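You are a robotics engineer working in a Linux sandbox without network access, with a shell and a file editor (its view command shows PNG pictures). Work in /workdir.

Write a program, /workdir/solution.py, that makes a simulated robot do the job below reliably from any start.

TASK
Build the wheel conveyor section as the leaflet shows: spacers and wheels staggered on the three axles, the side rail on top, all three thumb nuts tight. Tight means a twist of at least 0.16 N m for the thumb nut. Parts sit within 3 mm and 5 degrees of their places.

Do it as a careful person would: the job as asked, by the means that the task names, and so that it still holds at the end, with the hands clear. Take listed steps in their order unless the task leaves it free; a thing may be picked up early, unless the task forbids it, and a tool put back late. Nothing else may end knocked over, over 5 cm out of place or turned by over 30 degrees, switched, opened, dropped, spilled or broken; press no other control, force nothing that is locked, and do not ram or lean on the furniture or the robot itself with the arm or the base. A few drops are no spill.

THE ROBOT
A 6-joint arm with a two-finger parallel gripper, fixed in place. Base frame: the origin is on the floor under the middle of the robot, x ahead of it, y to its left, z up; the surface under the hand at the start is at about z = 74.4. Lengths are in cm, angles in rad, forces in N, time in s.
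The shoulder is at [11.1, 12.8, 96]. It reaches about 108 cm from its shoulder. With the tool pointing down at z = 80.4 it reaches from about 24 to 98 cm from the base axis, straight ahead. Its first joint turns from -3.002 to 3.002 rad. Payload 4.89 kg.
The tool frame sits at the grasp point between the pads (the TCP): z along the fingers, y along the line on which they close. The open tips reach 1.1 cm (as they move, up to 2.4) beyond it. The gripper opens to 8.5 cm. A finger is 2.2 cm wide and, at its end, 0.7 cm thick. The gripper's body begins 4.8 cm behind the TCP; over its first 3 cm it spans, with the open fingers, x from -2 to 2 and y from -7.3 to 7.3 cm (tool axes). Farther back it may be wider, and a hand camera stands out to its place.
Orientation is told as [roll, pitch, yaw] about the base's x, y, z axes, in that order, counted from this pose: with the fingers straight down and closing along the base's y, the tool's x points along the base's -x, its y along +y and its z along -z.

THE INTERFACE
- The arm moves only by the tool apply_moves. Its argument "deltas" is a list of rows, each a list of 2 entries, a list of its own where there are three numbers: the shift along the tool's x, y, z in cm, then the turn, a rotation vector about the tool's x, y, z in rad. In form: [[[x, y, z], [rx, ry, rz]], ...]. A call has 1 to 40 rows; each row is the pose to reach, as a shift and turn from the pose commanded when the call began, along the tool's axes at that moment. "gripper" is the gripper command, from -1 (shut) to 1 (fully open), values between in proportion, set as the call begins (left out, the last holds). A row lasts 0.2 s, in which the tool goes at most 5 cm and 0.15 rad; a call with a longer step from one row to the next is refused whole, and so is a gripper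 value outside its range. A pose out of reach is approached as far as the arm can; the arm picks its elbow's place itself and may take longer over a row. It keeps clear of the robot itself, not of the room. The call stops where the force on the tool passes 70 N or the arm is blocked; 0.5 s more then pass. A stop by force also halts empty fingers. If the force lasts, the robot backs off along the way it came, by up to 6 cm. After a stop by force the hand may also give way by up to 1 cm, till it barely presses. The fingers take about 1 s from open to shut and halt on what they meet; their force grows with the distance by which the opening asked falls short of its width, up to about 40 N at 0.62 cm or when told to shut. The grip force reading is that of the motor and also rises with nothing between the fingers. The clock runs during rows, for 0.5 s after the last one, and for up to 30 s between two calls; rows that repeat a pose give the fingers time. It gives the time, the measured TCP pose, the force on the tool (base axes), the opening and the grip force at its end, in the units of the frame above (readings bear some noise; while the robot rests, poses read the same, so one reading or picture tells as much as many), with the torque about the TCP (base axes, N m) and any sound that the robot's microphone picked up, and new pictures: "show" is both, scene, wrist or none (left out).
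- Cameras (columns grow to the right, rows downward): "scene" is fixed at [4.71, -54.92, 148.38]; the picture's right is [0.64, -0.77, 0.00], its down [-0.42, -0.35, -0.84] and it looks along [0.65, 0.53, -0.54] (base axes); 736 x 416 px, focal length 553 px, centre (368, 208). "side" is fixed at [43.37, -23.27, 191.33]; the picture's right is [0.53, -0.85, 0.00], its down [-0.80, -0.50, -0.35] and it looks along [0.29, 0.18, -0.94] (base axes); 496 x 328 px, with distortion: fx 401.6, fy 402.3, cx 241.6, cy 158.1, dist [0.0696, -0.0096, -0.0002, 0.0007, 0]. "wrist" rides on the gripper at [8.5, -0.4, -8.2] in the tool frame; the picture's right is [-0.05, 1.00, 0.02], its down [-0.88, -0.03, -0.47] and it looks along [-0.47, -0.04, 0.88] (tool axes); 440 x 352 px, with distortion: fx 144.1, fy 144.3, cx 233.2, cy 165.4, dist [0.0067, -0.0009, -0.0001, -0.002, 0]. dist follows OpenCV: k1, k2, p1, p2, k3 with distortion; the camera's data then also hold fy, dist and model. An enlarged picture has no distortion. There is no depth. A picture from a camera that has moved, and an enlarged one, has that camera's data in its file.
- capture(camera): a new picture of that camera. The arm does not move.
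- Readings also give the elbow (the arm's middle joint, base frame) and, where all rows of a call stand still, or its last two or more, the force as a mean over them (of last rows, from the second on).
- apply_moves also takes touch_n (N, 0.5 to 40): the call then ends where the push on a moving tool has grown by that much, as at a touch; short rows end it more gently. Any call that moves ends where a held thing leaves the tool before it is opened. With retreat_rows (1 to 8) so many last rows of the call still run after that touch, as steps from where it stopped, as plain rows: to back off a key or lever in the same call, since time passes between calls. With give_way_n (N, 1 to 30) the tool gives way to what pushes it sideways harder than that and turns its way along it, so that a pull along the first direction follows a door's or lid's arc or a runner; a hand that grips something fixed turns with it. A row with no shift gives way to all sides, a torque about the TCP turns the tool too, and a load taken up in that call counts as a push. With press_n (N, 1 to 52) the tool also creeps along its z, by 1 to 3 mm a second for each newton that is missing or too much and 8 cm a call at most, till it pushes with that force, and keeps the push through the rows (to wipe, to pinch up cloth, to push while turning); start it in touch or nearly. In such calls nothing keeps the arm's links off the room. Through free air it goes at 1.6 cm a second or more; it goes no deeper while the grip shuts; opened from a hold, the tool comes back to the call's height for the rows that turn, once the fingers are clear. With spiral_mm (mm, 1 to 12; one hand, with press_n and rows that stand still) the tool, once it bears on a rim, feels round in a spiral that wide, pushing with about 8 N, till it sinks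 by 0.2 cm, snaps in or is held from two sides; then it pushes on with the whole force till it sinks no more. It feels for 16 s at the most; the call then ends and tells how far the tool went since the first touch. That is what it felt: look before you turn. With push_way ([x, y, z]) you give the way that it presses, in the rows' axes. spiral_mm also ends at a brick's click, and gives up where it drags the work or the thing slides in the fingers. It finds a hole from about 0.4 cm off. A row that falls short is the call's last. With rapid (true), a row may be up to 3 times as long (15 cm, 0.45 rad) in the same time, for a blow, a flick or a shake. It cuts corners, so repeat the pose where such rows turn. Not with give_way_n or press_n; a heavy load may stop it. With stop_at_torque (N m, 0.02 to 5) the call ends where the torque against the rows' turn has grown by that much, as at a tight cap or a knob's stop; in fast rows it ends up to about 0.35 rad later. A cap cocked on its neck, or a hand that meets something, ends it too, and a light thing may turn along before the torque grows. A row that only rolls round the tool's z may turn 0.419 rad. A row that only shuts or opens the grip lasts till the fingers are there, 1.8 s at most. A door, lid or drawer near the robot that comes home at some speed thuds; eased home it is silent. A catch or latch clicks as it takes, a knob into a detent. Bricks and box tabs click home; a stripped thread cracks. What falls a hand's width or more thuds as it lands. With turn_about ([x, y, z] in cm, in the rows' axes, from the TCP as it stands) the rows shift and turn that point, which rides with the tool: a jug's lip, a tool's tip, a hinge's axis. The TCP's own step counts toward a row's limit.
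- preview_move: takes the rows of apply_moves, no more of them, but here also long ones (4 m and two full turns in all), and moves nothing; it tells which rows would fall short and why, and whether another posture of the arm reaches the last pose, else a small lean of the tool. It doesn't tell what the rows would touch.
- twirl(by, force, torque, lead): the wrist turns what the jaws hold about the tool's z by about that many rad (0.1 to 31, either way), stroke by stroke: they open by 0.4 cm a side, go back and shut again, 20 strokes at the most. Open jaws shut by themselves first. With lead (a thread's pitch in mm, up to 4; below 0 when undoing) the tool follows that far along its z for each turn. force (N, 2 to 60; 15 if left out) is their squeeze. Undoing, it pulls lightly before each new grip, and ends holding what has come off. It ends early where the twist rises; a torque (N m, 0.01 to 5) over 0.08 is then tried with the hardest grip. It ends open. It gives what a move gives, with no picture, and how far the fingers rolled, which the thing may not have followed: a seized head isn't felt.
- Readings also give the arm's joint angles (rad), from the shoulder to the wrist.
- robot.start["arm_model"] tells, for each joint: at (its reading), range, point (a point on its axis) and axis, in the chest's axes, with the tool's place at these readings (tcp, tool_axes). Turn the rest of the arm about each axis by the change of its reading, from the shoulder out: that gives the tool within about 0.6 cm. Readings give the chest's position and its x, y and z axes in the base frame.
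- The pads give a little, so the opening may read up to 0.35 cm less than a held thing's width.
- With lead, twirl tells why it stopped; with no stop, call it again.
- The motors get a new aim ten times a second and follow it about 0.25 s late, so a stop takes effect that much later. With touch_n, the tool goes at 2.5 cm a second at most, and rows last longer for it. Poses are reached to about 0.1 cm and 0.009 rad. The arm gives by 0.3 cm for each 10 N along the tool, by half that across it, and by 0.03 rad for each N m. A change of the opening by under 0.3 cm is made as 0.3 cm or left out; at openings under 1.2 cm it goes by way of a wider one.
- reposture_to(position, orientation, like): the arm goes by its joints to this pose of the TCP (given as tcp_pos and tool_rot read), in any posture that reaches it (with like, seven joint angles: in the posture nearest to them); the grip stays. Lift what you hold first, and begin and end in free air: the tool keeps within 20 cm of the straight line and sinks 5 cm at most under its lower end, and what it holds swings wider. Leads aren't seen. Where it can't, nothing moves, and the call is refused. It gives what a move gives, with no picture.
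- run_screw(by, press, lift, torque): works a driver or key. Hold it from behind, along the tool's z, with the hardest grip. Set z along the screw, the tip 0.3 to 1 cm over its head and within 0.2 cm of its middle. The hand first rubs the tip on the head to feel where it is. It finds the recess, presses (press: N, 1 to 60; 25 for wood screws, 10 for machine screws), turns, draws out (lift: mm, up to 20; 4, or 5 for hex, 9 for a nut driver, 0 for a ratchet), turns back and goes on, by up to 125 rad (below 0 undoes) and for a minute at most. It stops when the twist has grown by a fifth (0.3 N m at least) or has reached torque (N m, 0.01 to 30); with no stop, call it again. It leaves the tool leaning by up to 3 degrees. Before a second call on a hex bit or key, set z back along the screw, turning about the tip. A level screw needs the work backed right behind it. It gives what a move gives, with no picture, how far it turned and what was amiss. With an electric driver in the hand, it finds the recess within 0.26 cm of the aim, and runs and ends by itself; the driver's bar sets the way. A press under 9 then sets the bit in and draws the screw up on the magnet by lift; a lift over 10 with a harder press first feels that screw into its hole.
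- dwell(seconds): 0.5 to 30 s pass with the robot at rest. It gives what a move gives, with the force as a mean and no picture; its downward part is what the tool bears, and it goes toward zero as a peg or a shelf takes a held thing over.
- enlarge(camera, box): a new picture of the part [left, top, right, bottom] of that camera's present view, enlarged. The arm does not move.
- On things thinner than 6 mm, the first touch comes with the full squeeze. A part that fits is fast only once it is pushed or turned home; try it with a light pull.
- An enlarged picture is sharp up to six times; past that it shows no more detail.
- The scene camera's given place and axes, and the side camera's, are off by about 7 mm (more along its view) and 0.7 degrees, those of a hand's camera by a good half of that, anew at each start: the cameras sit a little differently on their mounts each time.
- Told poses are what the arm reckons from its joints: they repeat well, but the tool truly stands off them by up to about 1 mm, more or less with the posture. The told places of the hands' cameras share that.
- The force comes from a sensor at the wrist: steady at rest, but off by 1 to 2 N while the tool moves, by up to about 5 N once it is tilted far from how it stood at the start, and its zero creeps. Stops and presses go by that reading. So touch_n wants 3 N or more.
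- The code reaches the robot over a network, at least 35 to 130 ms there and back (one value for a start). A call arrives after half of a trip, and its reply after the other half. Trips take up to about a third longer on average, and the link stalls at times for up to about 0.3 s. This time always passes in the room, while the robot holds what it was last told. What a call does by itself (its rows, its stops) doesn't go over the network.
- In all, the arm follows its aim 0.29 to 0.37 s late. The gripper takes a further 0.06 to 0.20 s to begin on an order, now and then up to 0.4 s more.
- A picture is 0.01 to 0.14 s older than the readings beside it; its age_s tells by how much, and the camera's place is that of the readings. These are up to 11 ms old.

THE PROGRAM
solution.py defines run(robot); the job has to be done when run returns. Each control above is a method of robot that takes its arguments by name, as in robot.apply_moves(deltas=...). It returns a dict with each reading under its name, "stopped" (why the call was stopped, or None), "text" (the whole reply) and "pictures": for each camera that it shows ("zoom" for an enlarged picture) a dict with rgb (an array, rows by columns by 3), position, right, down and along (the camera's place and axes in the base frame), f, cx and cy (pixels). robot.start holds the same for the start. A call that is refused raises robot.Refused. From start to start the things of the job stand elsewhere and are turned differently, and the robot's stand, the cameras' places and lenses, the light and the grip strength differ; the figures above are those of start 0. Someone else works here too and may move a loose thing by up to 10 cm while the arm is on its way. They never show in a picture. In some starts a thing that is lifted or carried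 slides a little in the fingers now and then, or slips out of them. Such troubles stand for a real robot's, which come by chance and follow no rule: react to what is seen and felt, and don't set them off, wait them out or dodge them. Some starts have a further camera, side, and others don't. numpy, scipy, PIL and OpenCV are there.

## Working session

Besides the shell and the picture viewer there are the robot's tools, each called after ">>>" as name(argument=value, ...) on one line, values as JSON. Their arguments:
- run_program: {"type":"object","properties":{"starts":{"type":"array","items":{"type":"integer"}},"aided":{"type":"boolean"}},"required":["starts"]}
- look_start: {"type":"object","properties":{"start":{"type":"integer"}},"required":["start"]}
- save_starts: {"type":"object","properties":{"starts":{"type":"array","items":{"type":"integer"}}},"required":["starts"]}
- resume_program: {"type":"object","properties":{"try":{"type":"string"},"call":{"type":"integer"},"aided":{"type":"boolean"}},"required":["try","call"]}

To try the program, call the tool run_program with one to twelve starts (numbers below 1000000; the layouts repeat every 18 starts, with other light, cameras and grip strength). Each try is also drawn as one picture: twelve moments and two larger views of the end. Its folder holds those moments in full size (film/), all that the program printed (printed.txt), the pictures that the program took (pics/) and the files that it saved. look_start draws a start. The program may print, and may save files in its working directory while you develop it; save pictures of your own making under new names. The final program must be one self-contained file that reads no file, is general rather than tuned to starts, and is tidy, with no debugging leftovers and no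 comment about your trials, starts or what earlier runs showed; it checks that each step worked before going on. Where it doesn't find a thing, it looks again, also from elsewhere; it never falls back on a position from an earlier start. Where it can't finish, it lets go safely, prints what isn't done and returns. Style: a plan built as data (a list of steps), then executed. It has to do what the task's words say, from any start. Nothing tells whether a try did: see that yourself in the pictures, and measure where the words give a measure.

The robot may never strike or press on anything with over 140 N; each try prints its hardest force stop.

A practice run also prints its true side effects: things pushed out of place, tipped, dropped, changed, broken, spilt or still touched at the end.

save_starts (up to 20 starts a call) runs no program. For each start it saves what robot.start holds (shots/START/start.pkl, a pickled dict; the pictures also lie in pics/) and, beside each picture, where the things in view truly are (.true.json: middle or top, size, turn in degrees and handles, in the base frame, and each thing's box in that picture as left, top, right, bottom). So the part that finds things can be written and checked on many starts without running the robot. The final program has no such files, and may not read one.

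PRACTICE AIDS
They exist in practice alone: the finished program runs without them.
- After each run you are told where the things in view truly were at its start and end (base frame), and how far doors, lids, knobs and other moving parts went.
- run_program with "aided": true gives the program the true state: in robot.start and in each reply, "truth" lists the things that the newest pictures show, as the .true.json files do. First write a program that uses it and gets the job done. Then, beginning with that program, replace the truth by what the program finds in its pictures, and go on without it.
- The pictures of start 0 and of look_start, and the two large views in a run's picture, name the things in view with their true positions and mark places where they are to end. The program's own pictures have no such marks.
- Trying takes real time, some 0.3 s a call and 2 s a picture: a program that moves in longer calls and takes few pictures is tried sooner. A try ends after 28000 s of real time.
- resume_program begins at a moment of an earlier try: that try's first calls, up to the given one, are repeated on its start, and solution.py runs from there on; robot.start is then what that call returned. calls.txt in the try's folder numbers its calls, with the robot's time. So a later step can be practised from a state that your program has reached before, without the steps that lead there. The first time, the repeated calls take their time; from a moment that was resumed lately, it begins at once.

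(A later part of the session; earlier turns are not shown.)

```bash
cd /workdir && cat src/g_fitter.py src/h_plan.py
```

```text
# ---------------------------------------------------------------- assembling

class HoleSearch:
    """Narrows down where a part goes in from the places at which it has caught."""

    def __init__(self, middle, frame, play):
        xs, ys = span(6, 0.25), span(4, 0.25)
        grid = lattice(xs, ys, [0]).reshape(len(xs), len(ys), 3)
        self.places, self.play = middle + play * grid @ frame.T, play
        self.odds = 1 / (3 + norm(grid * [1, 1.5, 0]) ** 3)

    def next_after(self, miss):
        self.odds *= 1 - 0.97 * np.exp(-(norm((self.places - miss)[..., :2]) / self.play) ** 6)
        return self.places.reshape(-1, 3)[cv2.GaussianBlur(self.odds, (0, 0), 1.5).argmax()]


def between_pads(part):
    """A part given in the tool frame, centred and squared as the closing pads leave it."""
    along = part.axes[:, 0] if part.kind == RAIL else part.axis
    squared = unit(along * ([0, 1, 0] if abs(along[1]) > 0.7 else [1, 0, 1]))
    return part.moved(part.centre * [0, -1, 0], swing(along, squared))


class Fitter(Scout):
    """Takes the parts and puts them on the axles."""

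    def choose(self, kind):
        """The part of this kind that lies nearest to the fixture and can be taken, with its grasp."""
        bed = self.bench.bed()
        parts = [part for part in self.bench.loose if part.kind == kind and part.quality > SURE]
        parts.sort(key=lambda part: bed.distance(at_height(part.centre, bed.centre[2])))
        for part in parts:
            grasp = self.planner.grasp(part)
            if grasp:
                return part, grasp
        if any(self.push_out(part) for part in parts):
            raise Mishap(f"the {kind} had to be pushed into the open first")
        self.bench.loose = [part for part in self.bench.loose if part not in parts]
        raise Unavailable(f"no {kind} lies where it can be taken")

    def push_out(self, part):
        """Pushes a part with the shut fingers to where there is room round it. Returns whether it could."""
        shove = self.planner.shove(part)
        if shove is None:
            return False
        pos, axes, shift = shove
        self.planner.tried.append((pos, axes))
        self.arm.grip(0.0)
        self.go(pos + 3 * UP, axes)
        self.bench.forget(part)
        self.last_seen = part.centre + shift
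        if not self.arm.move(pos, step=0.3, touch_n=5):
            self.arm.move(pos + shift, step=0.2, touch_n=6)
        return True

    def refit(self, part, margin):
        """A new view of a loose part, and the part as that view shows it."""
        view = self.see(part.centre, norm(part.half) + margin)
        view.hide([other.corners() for other in self.bench.loose if other is not part])
        shifts = lattice(span(0.6, 0.1), span(0.6, 0.1), [0])
        guesses = [part] + scan([part], [view], shifts, blur=0.08)
        return view, best(fit(guess, [view], (0.3, 0.3, 0), (0, 0, 0.1)) for guess in guesses)

    def take(self, part, grasp):
        """Grips and lifts the part, looking at it twice more on the way."""
        arm, bench = self.arm, self.bench
        self.last_seen = part.centre
        self.planner.tried.append((grasp.pos, grasp.axes))
        arm.grip(grasp.opening)
        self.go(grasp.pos + APPROACH * grasp.way_out, grasp.axes)
        view, seen = self.refit(part, 4)
        bench.forget(part)
        bench.revise(view)
        if seen.quality < max([0.5] + [twin.quality - 0.15 for twin in bench.twins(seen)]):
            if not bench.twins(seen):
                arm.grip(FULL_OPENING)
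                self.study(part.kind, part.centre)
            raise Mishap(f"the {part.kind} doesn't lie as it seemed to")
        bench.note(seen)
        squaring = turn(turn_vector(seen.axes @ part.axes.T) * (part.kind == RAIL or abs(part.axis[2]) < 0.9))
        grasp = grasp._replace(pos=seen.centre + squaring @ (grasp.pos - part.centre), axes=squaring @ grasp.axes)
        if self.planner.room(grasp.pos + 0.05 * UP, grasp.axes, grasp.opening, without=[seen]) < -0.1:
            raise Mishap(f"something is in the way of the {part.kind}")
        bench.forget(seen)
        try:
            self.close_on(seen, grasp, view)
        finally:
            away = grasp.way_out * (2.5 if grasp.way_out is UP else APPROACH)
            caught = arm.move(arm.within_reach(arm.aim[0] + away, grasp.axes), step=0.5, touch_n=15)
        if caught:
            self.let_go()
            raise Mishap(f"the {part.kind} is caught")

    def close_on(self, part, grasp, first_view):
        arm = self.arm
        if arm.move(grasp.pos, grasp.axes, step=0.5, touch_n=7):
            raise Mishap(f"the fingers met something over the {part.kind}")
        view, last = self.refit(part, 0.8)
        if last.quality > SURE and norm(last.centre - part.centre) > 0.2:
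            part = last
        elif last.quality > SURE:
            part = fit(last, [first_view, view], [0.1] * 3, (0, 0, 0.05), growth=0.01, reaches=(0.12, 0.06, 0.06))
        arm.grip(0.0)
        L('   closed', arm.width, grasp.width, grasp.way_out)  #D
        if abs(arm.width - grasp.width) > 0.45:
            arm.grip(grasp.opening)
            raise Mishap(f"the fingers didn't close on the {part.kind}")
        self.held = between_pads(right_way_up(part, arm.axes).into(*arm.pose))

    def holding(self):
        """Whether the part that was taken is still between the fingers."""
        self.arm.follow([self.arm.aim])
        return self.arm.width > 2 * self.held.half.min() - 0.5

    def check_grip(self):
        """Measures how the part sits in the fingers now."""
        arm = self.arm
        if arm.width < 2 * self.held.half[1] - 0.5:
            raise Mishap(f"the {self.held.kind} has left the fingers")
        part = self.held.out_of(*arm.pose)
        view = arm.look(part.centre + (part.kind == RAIL) * 6 * arm.axes[:, 0], min(norm(part.half) + 1.2, 7))
        spin, reaches = (0, 0.05, 0.03 if part.kind == RAIL else 0), (0.1, 0.05, 0.05)
        plumb = np.c_[np.cross(arm.axes[:, 1], UP), arm.axes[:, 1], UP]
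        slides = np.vstack([np.arange(-0.2, 1.2, 0.04)[:, None] * way for way in (-UP, arm.axes[:, 2])])
        sunk = best(fit(guess, [view], (0, 0.1, 0.2), spin, frame=plumb, reaches=reaches)
                    for guess in [part] + scan([part], [view], slides))
        tilts = [part.moved(spin=angle * arm.axes[:, 1]) for angle in span(0.3, 0.06)]
        slid = scan(tilts, [view], lattice(span(1.0, 0.08), [0], np.arange(-1.2, 0.5, 0.2)) @ plumb.T, blur=0.06)[0]
        slid = fit(slid, [view], (0.3, 0.1, 0.3), spin, frame=plumb, reaches=reaches)
        L('   grip q %.2f %.2f' % (sunk.quality, slid.quality), (sunk.centre - part.centre) @ arm.axes, (slid.centre - part.centre) @ arm.axes)  #D
        part = slid if slid.quality > sunk.quality + 0.15 else sunk
        if part.quality < 0.4:
            raise Mishap(f"the {part.kind} doesn't sit square in the fingers")
        self.held = part.into(*arm.pose)

    def middle_of_play(self, frame):
        """Nudges the held part against the axle inside it on four sides. Returns the tool place midway."""
        arm = self.arm
        start, middle = arm.aim[0], arm.pos
        for way in frame.T[:2]:
            ends = []
            for side in (1, -1):
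                if not arm.move(start + 0.7 * side * way, step=0.06, touch_n=3):
                    raise Mishap(f"the {self.held.kind} went down beside the axle")
                ends.append(arm.pos)
            L('   play', (ends[0] - ends[1]) @ frame, (np.mean(ends, 0) - middle) @ way, arm.force)  #D
            middle = middle + way * ((np.mean(ends, 0) - middle) @ way)
            start = start + way * ((middle - start) @ way)
            arm.move(start)
        return middle

    def feel_down(self, over, depth):
        """Lowers the held part from the tool place `over`, past the axle's tip and the shoulder under its thread."""
        arm = self.arm
        axes = arm.aim[1]
        frame = turn((heading(axes[:, 1]) - np.pi / 2) * UP)
        at_tip, at_shoulder, first = HoleSearch(over, frame, 0.07 if self.held.kind == NUT else 0.1), None, over
        for _ in range(35):
            if not arm.move(over - depth * UP, step=0.25, touch_n=5) or (over - arm.pos)[2] > depth - 0.1:
                if norm(over - first) > 0.35 and not at_shoulder:
                    self.middle_of_play(frame)
                return over
            miss = arm.pos
            inside = (over - miss)[2] > 0.7 * THREAD_LENGTH
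            lifted = at_height(over, 0.3 + (miss[2] if inside else max(miss[2], over[2])))
            if inside and not at_shoulder:
                arm.move(lifted)
                at_shoulder = HoleSearch(self.middle_of_play(frame), frame, 0.025)
                over = at_height(arm.aim[0], over[2])
            else:
                over = over + at_height((at_shoulder if inside else at_tip).next_after(miss) - miss, 0)
                arm.follow([(lifted, axes)] * 2 + [(at_height(over, lifted[2]), axes)])
        raise Mishap(f"the {self.held.kind} didn't go onto the axle")

    def thread(self, axle):
        """Takes the held part down the axle as far as the hand can go."""
        arm, planner = self.arm, self.planner
        tip = self.bench.axles[axle].top
        axes = planner.delivery(self.held, axle)
        self.go(tip - axes @ self.held.bottom + 2 * UP, axes)
        self.check_grip()
        axes = planner.righted(self.held, axes)
        over = tip - axes @ self.held.bottom
        arm.trim(over + 0.6 * UP, axes)
        over = self.feel_down(over, planner.entry(self.held))
        if self.held.kind != NUT:
            arm.move(over - planner.stroke(self.held, axes, axle) * UP, step=0.5, touch_n=10)

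    def let_go(self):
        self.held, self.last_seen, width = None, self.arm.pos, self.arm.width
        self.arm.grip(width + 1.1)

    def set_aside(self):
        """Puts the held part down on the table, so that it can be taken afresh."""
        pos, axes = self.planner.resting_place(self.held)
        self.go(pos + 3 * UP, axes)
        self.arm.move(pos - UP, step=0.2, touch_n=4)
        self.let_go()
        self.arm.move(self.arm.aim[0] - 3 * axes[:, 2], step=0.3)

    def on_axle(self, kind, axle):
        """The part that is on this axle over those already mounted, or None."""
        arm, bench = self.arm, self.bench
        seat = bench.place_of(kind, axle)
        tip = bench.axles[axle].top
        arm.move(arm.within_reach(at_height(arm.aim[0], max(arm.aim[0][2], tip[2] + 6)), arm.aim[1]), step=2.0)
        for yaw in bench.facing + np.array([0, 0.6, -0.6]):
            self.hover(tip + tool_axes(yaw) @ [3, 0, -6], yaw)
            for rise in (1.2 if kind == NUT else 0.2, (tip - seat.bottom)[2] + 0.2):
                view = arm.look(seat.centre + rise / 2 * UP, min(rise / 3 + norm(seat.half) + 0.7, 10))
                view.hide([other.corners() for other in bench.mounted])
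                guess = scan([seat], [view], lattice([0], [0], np.arange(-0.2, rise, 0.05)))[0]
                part = fit(guess, [view], (0.05, 0.05, 0.1), reaches=(0.1, 0.06, 0.06))
                if part.quality > (0.5 if rise < 0.5 else SURE):
                    return part
        return None

    def mount(self, kind, axle):
        """Puts a part on the axle and checks that it is there."""
        arm, bench = self.arm, self.bench
        seat = bench.place_of(kind, axle)
        self.take(*self.choose(kind))
        if slant(self.held) > STEEPEST_LEAN + 0.1:
            raise Mishap(f"the {kind} has to be put down and taken another way")
        try:
            self.thread(axle)
        except Mishap:
            if self.holding() or norm((arm.pos - seat.centre)[:2]) > 3:
                raise
        self.let_go()
        part = self.on_axle(kind, axle)
        if part is None:
            raise Mishap(f"the {kind} is not on the axle")
        if kind == NUT:
            bench.nuts[axle] = part
        elif norm(part.centre - seat.centre) < 0.5:
            bench.add_mounted(kind, axle)
        else:
            bench.note(part)
            raise Mishap(f"the {kind} hangs on the axle")
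        self.wanted[kind] -= 1

    def twist_home(self):
        """Turns the nut between the fingers till the wrist reads the full twist. Returns whether it did."""
        arm = self.arm
        opening, slack = arm.width, arm.moment[2]
        arm.grip(0.0)
        for _ in range(50):
            pos, axes = arm.aim
            arm.move(pos, axes @ turn([0, 0, 0.02]), step=1.0, rest=1)
            twist = arm.moment[2] - slack
            L('   twist %.2f' % twist)  #D
            if twist >= NUT_TORQUE or arm.strain(*arm.aim) > 0.9:
                break
        arm.grip(opening)
        return twist >= NUT_TORQUE

    def tighten(self, axle):
        """Runs the nut down till it is tight and is seen to sit on the rail."""
        arm, bench = self.arm, self.bench
        if axle not in bench.nuts:
            self.mount(NUT, axle)
        seat = bench.place_of(NUT, axle)
        for _ in range(7):
            nut = seat.moved((bench.nuts[axle].centre - seat.centre) * UP)
            grasp = self.planner.grasp_at(nut, tool_axes(bench.facing), 2 * nut.half[0], 1.0, raised=0.3)
            arm.grip(grasp.opening)
            self.go(grasp.pos + 4 * UP, grasp.axes)
            arm.move(grasp.pos, step=0.5, touch_n=7)
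            tight = arm.twirl(by=31, force=20, torque=0.25, lead=THREAD_LEAD_MM) and self.twist_home()
            nut = self.on_axle(NUT, axle)
            if nut is None:
                del bench.nuts[axle]
                self.wanted[NUT] += 1
                raise Mishap("the thumb nut has left the axle")
            bench.nuts[axle] = nut
            if tight and norm(nut.centre - seat.centre) < 0.3:
                return
        raise Mishap("the thumb nut doesn't run down")

    def shows_colour(self, part):
        """Whether the near side of a mounted spacer shows its colour."""
        view = self.arm.look(part.centre, 8)
        wall = part.centre + arc(part.half[0], -0.3, heading(view.eye - part.centre), 0.9, 12)[0]
        colour = self.bench.colours(view)[COLOUR[part.kind]].astype(np.float32)
        L('   inspect', part.kind, sample(colour, view.project(wall)).mean(), view.shows(wall).mean())  #D
        return (sample(colour, view.project(wall)) * view.shows(wall)).mean() > SURE

    def inspect(self):
        """Checks from the front that no stack has lost its uppermost part."""
        bench = self.bench
        self.arm.grip(FULL_OPENING)
        for part in bench.mounted[-1 - len(AXLE_NAMES):-1]:
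            self.hover(at_height(part.centre + 6 * bench.axes[:, 1], bench.table + 24), bench.facing, -0.3)
            if not self.shows_colour(part):
                raise Unavailable(f"a {part.kind} is not seen under the rail")

    def free_hand(self):
        """Puts down what is still held and brings the hand up into free air."""
        if self.held and self.holding():
            self.set_aside()
        elif self.held:
            self.let_go()
        self.arm.move(self.planner.above(*self.arm.aim))

    def recover(self):
        self.free_hand()
        if self.last_seen is not None:
            self.take_stock()

    def withdraw(self):
        self.free_hand()
        self.hover(self.bench.point(0, 20, LOOKOUT_HEIGHT), self.bench.facing)
# ---------------------------------------------------------------- the plan

Step = namedtuple("Step", "goal action arguments", defaults=[()])
ATTEMPTS = 12
FRUITLESS_SEARCHES = 3


def build_plan():
    plan = [Step("find the fixture", Fitter.find_fixture),
            Step("feel the table's height", Fitter.touch_table),
            Step("find the leaflet", Fitter.find_leaflet),
            Step("calibrate the hand camera", Fitter.calibrate),
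            Step("measure the axles", Fitter.measure_axles),
            Step("find the parts", Fitter.take_stock)]
    for level, layer in enumerate(LAYERS, 1):
        plan += [Step(f"put a {kind} on the {AXLE_NAMES[axle]} axle (layer {level})", Fitter.mount, (kind, axle))
                 for axle, kind in enumerate(layer)]
    plan.append(Step("put the side rail on top", Fitter.mount, (RAIL, 1)))
    for axle, name in enumerate(AXLE_NAMES):
        plan.append(Step(f"set a thumb nut on the {name} axle", Fitter.mount, (NUT, axle)))
        plan.append(Step(f"tighten the {name} thumb nut", Fitter.tighten, (axle,)))
    return plan + [Step("check the whole section", Fitter.inspect), Step("take the hand clear", Fitter.withdraw)]


def carry_out(step, fitter):
    """Tries a step until it has worked. Returns whether it did."""
    fruitless = 0
    for attempt in range(ATTEMPTS):
        try:
            if attempt:
                fitter.recover()
            step.action(fitter, *step.arguments)
            return True
        except (Mishap, fitter.robot.Refused) as mishap:
            print(f"{step.goal}: {mishap}")
            fruitless += isinstance(mishap, Unavailable)
        if fruitless == FRUITLESS_SEARCHES:
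            break
    return False


def run(robot):
    fitter = Fitter(robot)
    plan = build_plan()
    for done, step in enumerate(plan):
        if not carry_out(step, fitter):
            carry_out(plan[-1], fitter)
            print("Not done:", "; ".join(left.goal for left in plan[done:-1]))
            return
    print("The conveyor section is built and its thumb nuts are tight.")
```

```bash
cd /workdir && cat src/a_shapes.py src/b_vision.py
```

```text
"""Builds the wheel conveyor section.

The hand camera is calibrated on the loose wheels, then the axles and all parts are
measured by fitting their shapes to its pictures. Each part is looked at before it is
taken, measured again in the fingers, threaded by feel and checked on its axle.
Lengths are in cm, angles in rad, forces in N.
"""
import contextlib
import functools
import itertools
from collections import Counter, namedtuple

import cv2
import numpy as np
from scipy.optimize import least_squares
from scipy.spatial.transform import Rotation

SHORT, LONG, WHEEL, RAIL, NUT = "short spacer", "long spacer", "wheel", "side rail", "thumb nut"

# The leaflet's layers from the bottom up, one entry for each axle.
LAYERS = [
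    (SHORT, LONG, SHORT),
    (WHEEL, WHEEL, WHEEL),
    (LONG, LONG, LONG),
    (WHEEL, WHEEL, WHEEL),
    (LONG, SHORT, LONG),
]
AXLE_NAMES = ("right", "middle", "left")
NUT_TORQUE = 0.3

# The kit's proportions. Its scale, like every place, is measured at run time.
HALF_SIZE = {
    SHORT: (0.9, 0.9, 0.7), LONG: (0.9, 0.9, 1.9), WHEEL: (2.4, 2.4, 0.8),
    NUT: (1.38, 1.38, 0.95), RAIL: (12.0, 1.5, 0.6), "axle": (0.4, 0.4, 7.5),
    "plate": (17.0, 4.15, 0.4), "tabs": (19.3, 1.3, 0.45), "pedestal": (3.3, 2.6, 1.0),
    "clamp": (2.2, 1.6, 2.05), "leaflet": (0.5, 0.37, 0.01),
}
# Round things: where the outer wall begins and ends, and the circles on either face.
ROUND = {
    SHORT: (-0.7, 0.7, (0.445,), (0.445,)),
    LONG: (-1.9, 1.9, (0.445,), (0.445,)),
    WHEEL: (-0.68, 0.68, (0.445, 1.05, 1.99), (0.445, 1.05, 1.99)),
    NUT: (-0.25, 0.95, (0.42, 0.9), (0.435,)),
    "axle": (5.95, 7.33, (), (0.295,)),
}
COLOUR = {WHEEL: "warm", NUT: "warm", SHORT: "green", LONG: "dark", RAIL: "grey"}
BORE = 0.445
AXLE_PITCH = 7.6
BED_HEIGHT = 3.0
TIP_HEIGHT = 18.0
THREAD_LENGTH = 1.6
THREAD_LEAD_MM = 1.25
NUT_ENTRY = 0.5
NUT_REST_TILT = 0.98
ROUGH_TABLE_Z = 74.4

# A thing counts as seen when this share of its edges is found.
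SURE = 0.6

UP = np.array([0.0, 0.0, 1.0])
TOOL_DOWN = np.diag([-1.0, 1.0, -1.0])


class Mishap(Exception):
    """An attempt went wrong and may be made again."""


class Unavailable(Mishap):
    """A part that is needed was not found, or lies where the hand can't get at it."""


# ---------------------------------------------------------------- geometry

def norm(v):
    return np.linalg.norm(v, axis=-1)


def unit(v):
    return v / np.maximum(norm(v), 1e-12)[..., None]


def wrap(angle):
    return (angle + np.pi) % (2 * np.pi) - np.pi


def heading(v):
    return np.arctan2(v[1], v[0])


def turn(vector):
    return Rotation.from_rotvec(vector).as_matrix()


def turn_vector(matrix):
    return Rotation.from_matrix(matrix).as_rotvec()


def swing(a, b):
    """The rotation vector of the least turn that takes direction a to b."""
    axis = np.cross(a, b)
    if norm(axis) < 1e-9:
        axis = np.cross(a, [0.6, 0.8, 0.0])
    return unit(axis) * np.arccos(np.clip(a @ b, -1, 1))


def tool_axes(yaw, lean=0.0):
    """The tool pointing down; a positive lean raises the camera's side."""
    return turn(yaw * UP) @ turn([0, lean, 0]) @ TOOL_DOWN


def at_height(point, z):
    return np.array([point[0], point[1], z])


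def lattice(*ranges):
    return np.stack(np.meshgrid(*ranges, indexing="ij"), -1).reshape(-1, len(ranges)).astype(float)


def span(limit, step):
    count = int(round(limit / step))
    return np.arange(-count, count + 1) * step


def arc(radius, height, middle=0.0, half=np.pi, count=40):
    """Points and tangents of an arc about the z axis."""
    a = middle + half * ((np.arange(count) + 0.5) * 2 / count - 1)
    c, s = np.cos(a), np.sin(a)
    return np.c_[radius * c, radius * s, np.full(count, height)], np.c_[-s, c, 0 * a]


def directions(count):
    """Directions spread evenly over a sphere, from the top down."""
    z = 1 - (2 * np.arange(count) + 1) / count
    a = np.arange(count) * np.pi * (3 - np.sqrt(5))
    return np.c_[np.sqrt(1 - z * z) * np.cos(a), np.sqrt(1 - z * z) * np.sin(a), z]


def segment(a, b, count):
    """Points and tangents of a straight edge."""
    a, b = np.asarray(a, float), np.asarray(b, float)
    return a + np.linspace(0.05, 0.95, count)[:, None] * (b - a), np.tile(unit(b - a), (count, 1))


def box_skin(box, spacing):
    """Points on the faces of a box."""
    low, high = box.min(0), box.max(0)
    points = lattice(*(np.linspace(a, b, int(np.ceil((b - a) / spacing)) + 1) for a, b in zip(low, high)))
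    return points[(np.isclose(points, low) | np.isclose(points, high)).any(1)]


class Solid:
    """A thing of the job at a pose: a cylinder about its own z, or a box."""

    def __init__(self, kind, centre, axes, scale):
        self.kind, self.centre, self.axes, self.scale = kind, np.asarray(centre, float), axes, scale
        self.half = np.array(HALF_SIZE[kind]) * scale
        self.quality = 0.0

    @property
    def axis(self):
        return self.axes[:, 2]

    @property
    def top(self):
        return self.centre + self.half[2] * self.axis

    @property
    def bottom(self):
        return self.centre - self.half[2] * self.axis

    @property
    def lowest(self):
        return self.corners(whole=True)[:, 2].min()

    def moved(self, shift=0.0, spin=(0, 0, 0), growth=0.0):
        return Solid(self.kind, self.centre + shift, turn(spin) @ self.axes, self.scale * (1 + growth))

    def flipped(self):
        return Solid(self.kind, self.centre, self.axes * [1, -1, -1], self.scale)

    def out_of(self, pos, axes):
        """This solid, given in the frame (pos, axes), in the base frame."""
        return Solid(self.kind, pos + axes @ self.centre, axes @ self.axes, self.scale)

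    def into(self, pos, axes):
        return self.out_of(-axes.T @ pos, axes.T)

    def corners(self, whole=False):
        """Points whose hull is the coloured body or, if whole, the entire thing."""
        radius, _, height = HALF_SIZE[self.kind]
        if self.kind in ROUND:
            low, high, under, over = ROUND[self.kind]
            rings = [(radius, low), (radius, high)]
            if whole:
                rings += [(max(under, default=radius), -height), (max(over), height)]
            local = np.vstack([CIRCLE * [r, r, z] for r, z in rings])
        else:
            local = CUBE * HALF_SIZE[self.kind]
        return self.centre + self.scale * local @ self.axes.T

    def skin(self):
        """Points all over the thing's outside."""
        if self.kind in ROUND:
            return self.corners(whole=True)
        return self.centre + box_skin(np.array([-self.half, self.half]), 1.0) @ self.axes.T

    def distance(self, points):
        """How far the points are from the surface; negative inside."""
        local = np.abs((points - self.centre) @ self.axes)
        if self.kind in ROUND:
            over = np.stack([np.hypot(local[..., 0], local[..., 1]), local[..., 2]], -1) - self.half[1:]
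        else:
            over = local - self.half
        return norm(np.maximum(over, 0)) + np.minimum(over.max(-1), 0)

    def edges(self, eye):
        """Points and tangents of the edges that show from the eye."""
        eye = (eye - self.centre) @ self.axes / self.scale
        lines = self._round_edges(eye) if self.kind in ROUND else self._box_edges(eye)
        points, tangents = (np.vstack(column) for column in zip(*lines))
        return self.centre + self.scale * points @ self.axes.T, tangents @ self.axes.T

    def _round_edges(self, eye):
        radius, _, height = HALF_SIZE[self.kind]
        low, high, under, over = ROUND[self.kind]
        facing = heading(eye)
        graze = np.arccos(radius / max(norm(eye[:2]), radius))
        lines = []
        for side, end, circles in ((-1, low, under), (1, high, over)):
            if side * eye[2] - height > 0.1 * norm(eye):
                lines += [arc(radius, end)] + [arc(r, side * height) for r in circles]
            elif graze > 0.6:
                lines.append(arc(radius, end, facing, 0.9 * graze, 24))
        walls = [(radius, low, high)] if graze > 0.6 else []
        if self.kind == NUT and abs(eye[2]) < 0.3 * norm(eye):
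            lines.append(arc(max(under), -height, facing, 0.9 * graze, 24))
            walls.append((max(under), -height, low))
        for (r, start, end), a in itertools.product(walls, (facing - graze, facing + graze)):
            x, y = r * np.cos(a), r * np.sin(a)
            lines.append(segment((x, y, start), (x, y, end), 10))
        return lines

    def _box_edges(self, eye):
        half = np.array(HALF_SIZE[self.kind])
        flat = abs(self.axis[2]) > 0.7
        along, across, out = np.diag(np.copysign(half, eye))[[0, 1, 2] if flat else [0, 2, 1]]
        lines = []
        for side in (-1, 1):
            lines.append(segment(out + side * across - along, out + side * across + along, 50))
            lines.append(segment(out + side * along - across, out + side * along + across, 12))
        if flat:
            points, tangents = arc(BORE, out[2], count=32)
            lines += [(points + [k * AXLE_PITCH, 0, 0], tangents) for k in (-1, 0, 1)]
        return lines


CUBE = lattice((-1, 1), (-1, 1), (-1, 1))
CIRCLE = arc(1.0, 1.0, count=20)[0]


# ---------------------------------------------------------------- pictures

def log_tones(rgb):
    """Brightness and two colour ratios, all logarithmic."""
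    logs = np.log(rgb + 8.0)
    return logs.mean(-1), logs[..., ::2] - logs[..., 1:2]


def sample(image, pixels, outside=None):
    """The image's values at an array of pixel places."""
    grid = np.clip(pixels, -9e3, 9e3).astype(np.float32).reshape(-1, pixels.shape[-2], 2)
    border = cv2.BORDER_REPLICATE if outside is None else cv2.BORDER_CONSTANT
    values = cv2.remap(image, grid, None, cv2.INTER_LINEAR, borderMode=border, borderValue=outside or 0)
    return values.reshape(pixels.shape[:-1] + image.shape[2:])


def fill_hull(image, pixels, value=1):
    corners = np.round(np.clip(pixels, -9e3, 9e3) * 8).astype(np.int32)
    return cv2.fillConvexPoly(image, cv2.convexHull(corners), value, shift=3)


def outer_contours(mask):
    return cv2.findContours(mask.astype(np.uint8), cv2.RETR_EXTERNAL, cv2.CHAIN_APPROX_NONE)[0]


def disc(size):
    return cv2.getStructuringElement(cv2.MORPH_ELLIPSE, (size, size))


class View:
    """A picture with its camera."""

    def __init__(self, picture, correction=np.zeros(6)):
        self.image = cv2.GaussianBlur(np.asarray(picture["rgb"], np.float32), (0, 0), 0.8)
        self.size = np.array(self.image.shape[1::-1])
        self.focal = float(picture["f"])
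        self.middle = np.array([picture["cx"], picture["cy"]]) - 0.5
        axes = np.array([picture["right"], picture["down"], picture["along"]], float).T
        self.told = np.array(picture["position"], float), turn(turn_vector(axes))
        self.correct(correction)
        self.cover = np.zeros(self.image.shape[:2], np.float32)
        self.masks = {}

    def correct(self, correction):
        pos, axes = self.told
        self.eye, self.axes = pos + axes @ correction[:3], axes @ turn(correction[3:6])

    def depth(self, points):
        return np.maximum((points - self.eye) @ self.axes[:, 2], 0.05)

    def project(self, points):
        flat = (points - self.eye) @ self.axes[:, :2]
        return flat / self.depth(points)[..., None] * self.focal + self.middle

    def ray(self, pixels):
        return unit((pixels - self.middle) / self.focal @ self.axes[:, :2].T + self.axes[:, 2])

    def on_level(self, pixels, z):
        ray = self.ray(pixels)
        return self.eye + ray * (z - self.eye[2]) / np.minimum(ray[..., 2:], -0.02)

    def hide(self, hulls):
        """Notes, for the pixels that these hulls cover, the height under which nothing shows."""
        for corners in hulls:
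            if self.depth(corners).max() > 1:
                cover = fill_hull(np.zeros_like(self.cover), self.project(corners), corners[:, 2].max())
                self.cover = np.maximum(self.cover, cv2.dilate(cover, disc(5)))

    def shows(self, points):
        return sample(self.cover, self.project(points), outside=1e4) < points[..., 2] + 0.2

    def across(self, points, tangents):
        """The pixels of edge points and the edges' normals there."""
        pixels = self.project(points)
        along = unit(self.project(points + 0.01 * tangents) - pixels)
        return pixels, along[..., ::-1] * [1, -1]

    def nearest_edges(self, pixels, normals, reach):
        """The offset along each normal to the likeliest edge, and how distinct that is."""
        offsets = span(reach + 1.5, 0.5)
        line = pixels[:, None] + offsets[:, None] * normals[:, None]
        along = (normals[:, ::-1] * [1, -1])[:, None]
        profile = sum(sample(self.image, line + k * along) for k in (-1.5, 0, 1.5)) / 3
        slope = norm(profile[:, 2:] - profile[:, :-2])
        before, here, after, offsets = slope[:, :-2], slope[:, 1:-1], slope[:, 2:], offsets[2:-2]
        peaks = here * ((here >= before) & (here > after))
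        best = np.argmax(np.sqrt(peaks) * np.exp(-0.5 * (offsets / reach) ** 2), 1)
        at = np.arange(len(best)), best
        finer = 0.25 * (before[at] - after[at]) / np.minimum(before[at] - 2 * here[at] + after[at], -1e-6)
        return offsets[best] + np.clip(finer, -0.5, 0.5), np.clip((peaks[at] - 1.0) / 3, 0, 1)


def scan(solids, views, shifts, blur=0.05, by_colour=False):
    """Each solid under the shift at which its edges show best; the best solid comes first."""
    ranking = []
    for solid in solids:
        score = np.zeros(len(shifts))
        for view in views:
            points, tangents = (column[::2] for column in solid.edges(view.eye))
            pixels, normals = view.across(points + shifts[:, None], tangents)
            step = normals * max(1.0, blur * view.focal / max(view.depth(solid.centre), 5))
            contrast = norm(sample(view.image, pixels + step) - sample(view.image, pixels - step))
            score += (contrast / (contrast + 10) * view.shows(points + shifts[:, None])).mean(1)
            if by_colour:
                body = solid.moved(growth=-0.15).corners() + shifts[:, None]
                score += 0.4 * sample(view.masks[COLOUR[solid.kind]], view.project(body), outside=0).mean(1)
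        ranking.append((-score.max(), solid.moved(shifts[score.argmax()])))
    return [solid for _, solid in sorted(ranking, key=lambda entry: entry[0])]


def best(solids):
    return max(solids, key=lambda solid: solid.quality)


def fit(solid, views, shift, spin=(0, 0, 0), growth=0.0, frame=np.eye(3), reaches=(0.25, 0.12, 0.06, 0.06)):
    """Draws the solid's edges onto those in the views.

    shift, spin (along the frame's axes) and growth tell how far it may be off. The
    result's quality is the share of its unhidden edges that were found.
    """
    basis = np.zeros((7, 7))
    basis[:3, :3], basis[3:6, 3:6], basis[6, 6] = frame * shift, frame * spin, growth
    gone = np.zeros(7)
    for reach in reaches:
        rows = []
        for view in views:
            points, tangents = solid.edges(view.eye)
            shown = view.shows(points)
            if shown.sum() < 10:
                continue
            points, tangents = points[shown], tangents[shown]
            pixels, normals = view.across(points, tangents)
            per_cm = view.focal / np.median(view.depth(points))
            reach_px = np.clip(reach * per_cm, 2, 25)
            offset, weight = view.nearest_edges(pixels, normals, reach_px)
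            outward = (normals * (pixels - view.middle)).sum(1)
            pull = np.c_[normals * view.focal, -outward] @ view.axes.T / view.depth(points)[:, None]
            lever = points - solid.centre
            slopes = np.c_[pull, np.cross(lever, pull), (lever * pull).sum(1)] @ basis
            limits = np.tile([0.35 * reach_px, max(0.9, 0.035 * per_cm)], (len(points), 1))
            rows.append(np.c_[slopes, offset, weight, limits])
        if not rows:
            return solid.moved()
        rows = np.vstack(rows)
        slopes, (offset, weight, soft, near) = rows[:, :7], rows[:, 7:].T
        step = np.zeros(7)
        for _ in range(8):
            trust = weight / (1 + ((offset - slopes @ step) / soft) ** 2) ** 2
            step = np.linalg.solve((slopes.T * trust) @ slopes + np.eye(7), slopes.T @ (trust * offset) - gone)
        gone += step
        change = basis @ step
        solid = solid.moved(change[:3], change[3:6], change[6])
        solid.quality = (weight * (np.abs(offset - slopes @ step) < near)).sum() / max(len(rows), 50)
    return solid


def colour_votes(views, colour, points, size):
    """How well the views agree, from -1 to 1, that a thing of this colour and size is at each point."""
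    votes = []
    for view in views:
        pixels = max(1, int(size * view.focal / max(view.depth(points.mean((0, 1))), 10)))
        votes.append(sample(cv2.blur(view.masks[colour], (pixels, pixels)), view.project(points), outside=0))
    return np.mean(votes, 0)


def blue_plates(view, z):
    """Middle and direction of each blue patch that has about the fixture's size."""
    step = 0.3
    xs, ys = np.arange(-70, 115, step), np.arange(-115, 115, step)
    ground = lattice(xs, ys, [z]).reshape(len(xs), len(ys), 3)
    tint = log_tones(sample(view.image, view.project(ground), outside=0))[1]
    found = []
    for level in np.arange(0.0, 0.7, 0.1):
        mask = cv2.morphologyEx((tint[..., 1] - tint[..., 0] > level).astype(np.uint8), cv2.MORPH_OPEN, disc(3))
        mask = cv2.morphologyEx(mask, cv2.MORPH_CLOSE, disc(21))
        for contour in outer_contours(cv2.morphologyEx(mask, cv2.MORPH_OPEN, disc(11))):
            box = cv2.boxPoints(cv2.minAreaRect(contour))[:, ::-1] * step + [xs[0], ys[0]]
            across, along = sorted((box[1] - box[0], box[2] - box[1]), key=norm)
            full = cv2.contourArea(contour) * step ** 2 > 0.7 * norm(across) * norm(along)
            if full and 27 < norm(along) < 43 and 6 < norm(across) < 12 and 35 < norm(box.mean(0)) < 100:
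                found.append((at_height(box.mean(0), z), heading(along)))
    return found


def agreed_plates(found):
    """Merges findings of the same patch; the one found most often comes first."""
    merged = []
    while found:
        group = max(([g for g in found if norm(g[0] - f[0]) < 6] for f in found), key=len)
        found = [f for f in found if not any(f is g for g in group)]
        direction = np.angle(sum(np.exp(2j * g[1]) for g in group)) / 2
        merged.append((np.median([g[0] for g in group], 0), direction))
    return merged
```

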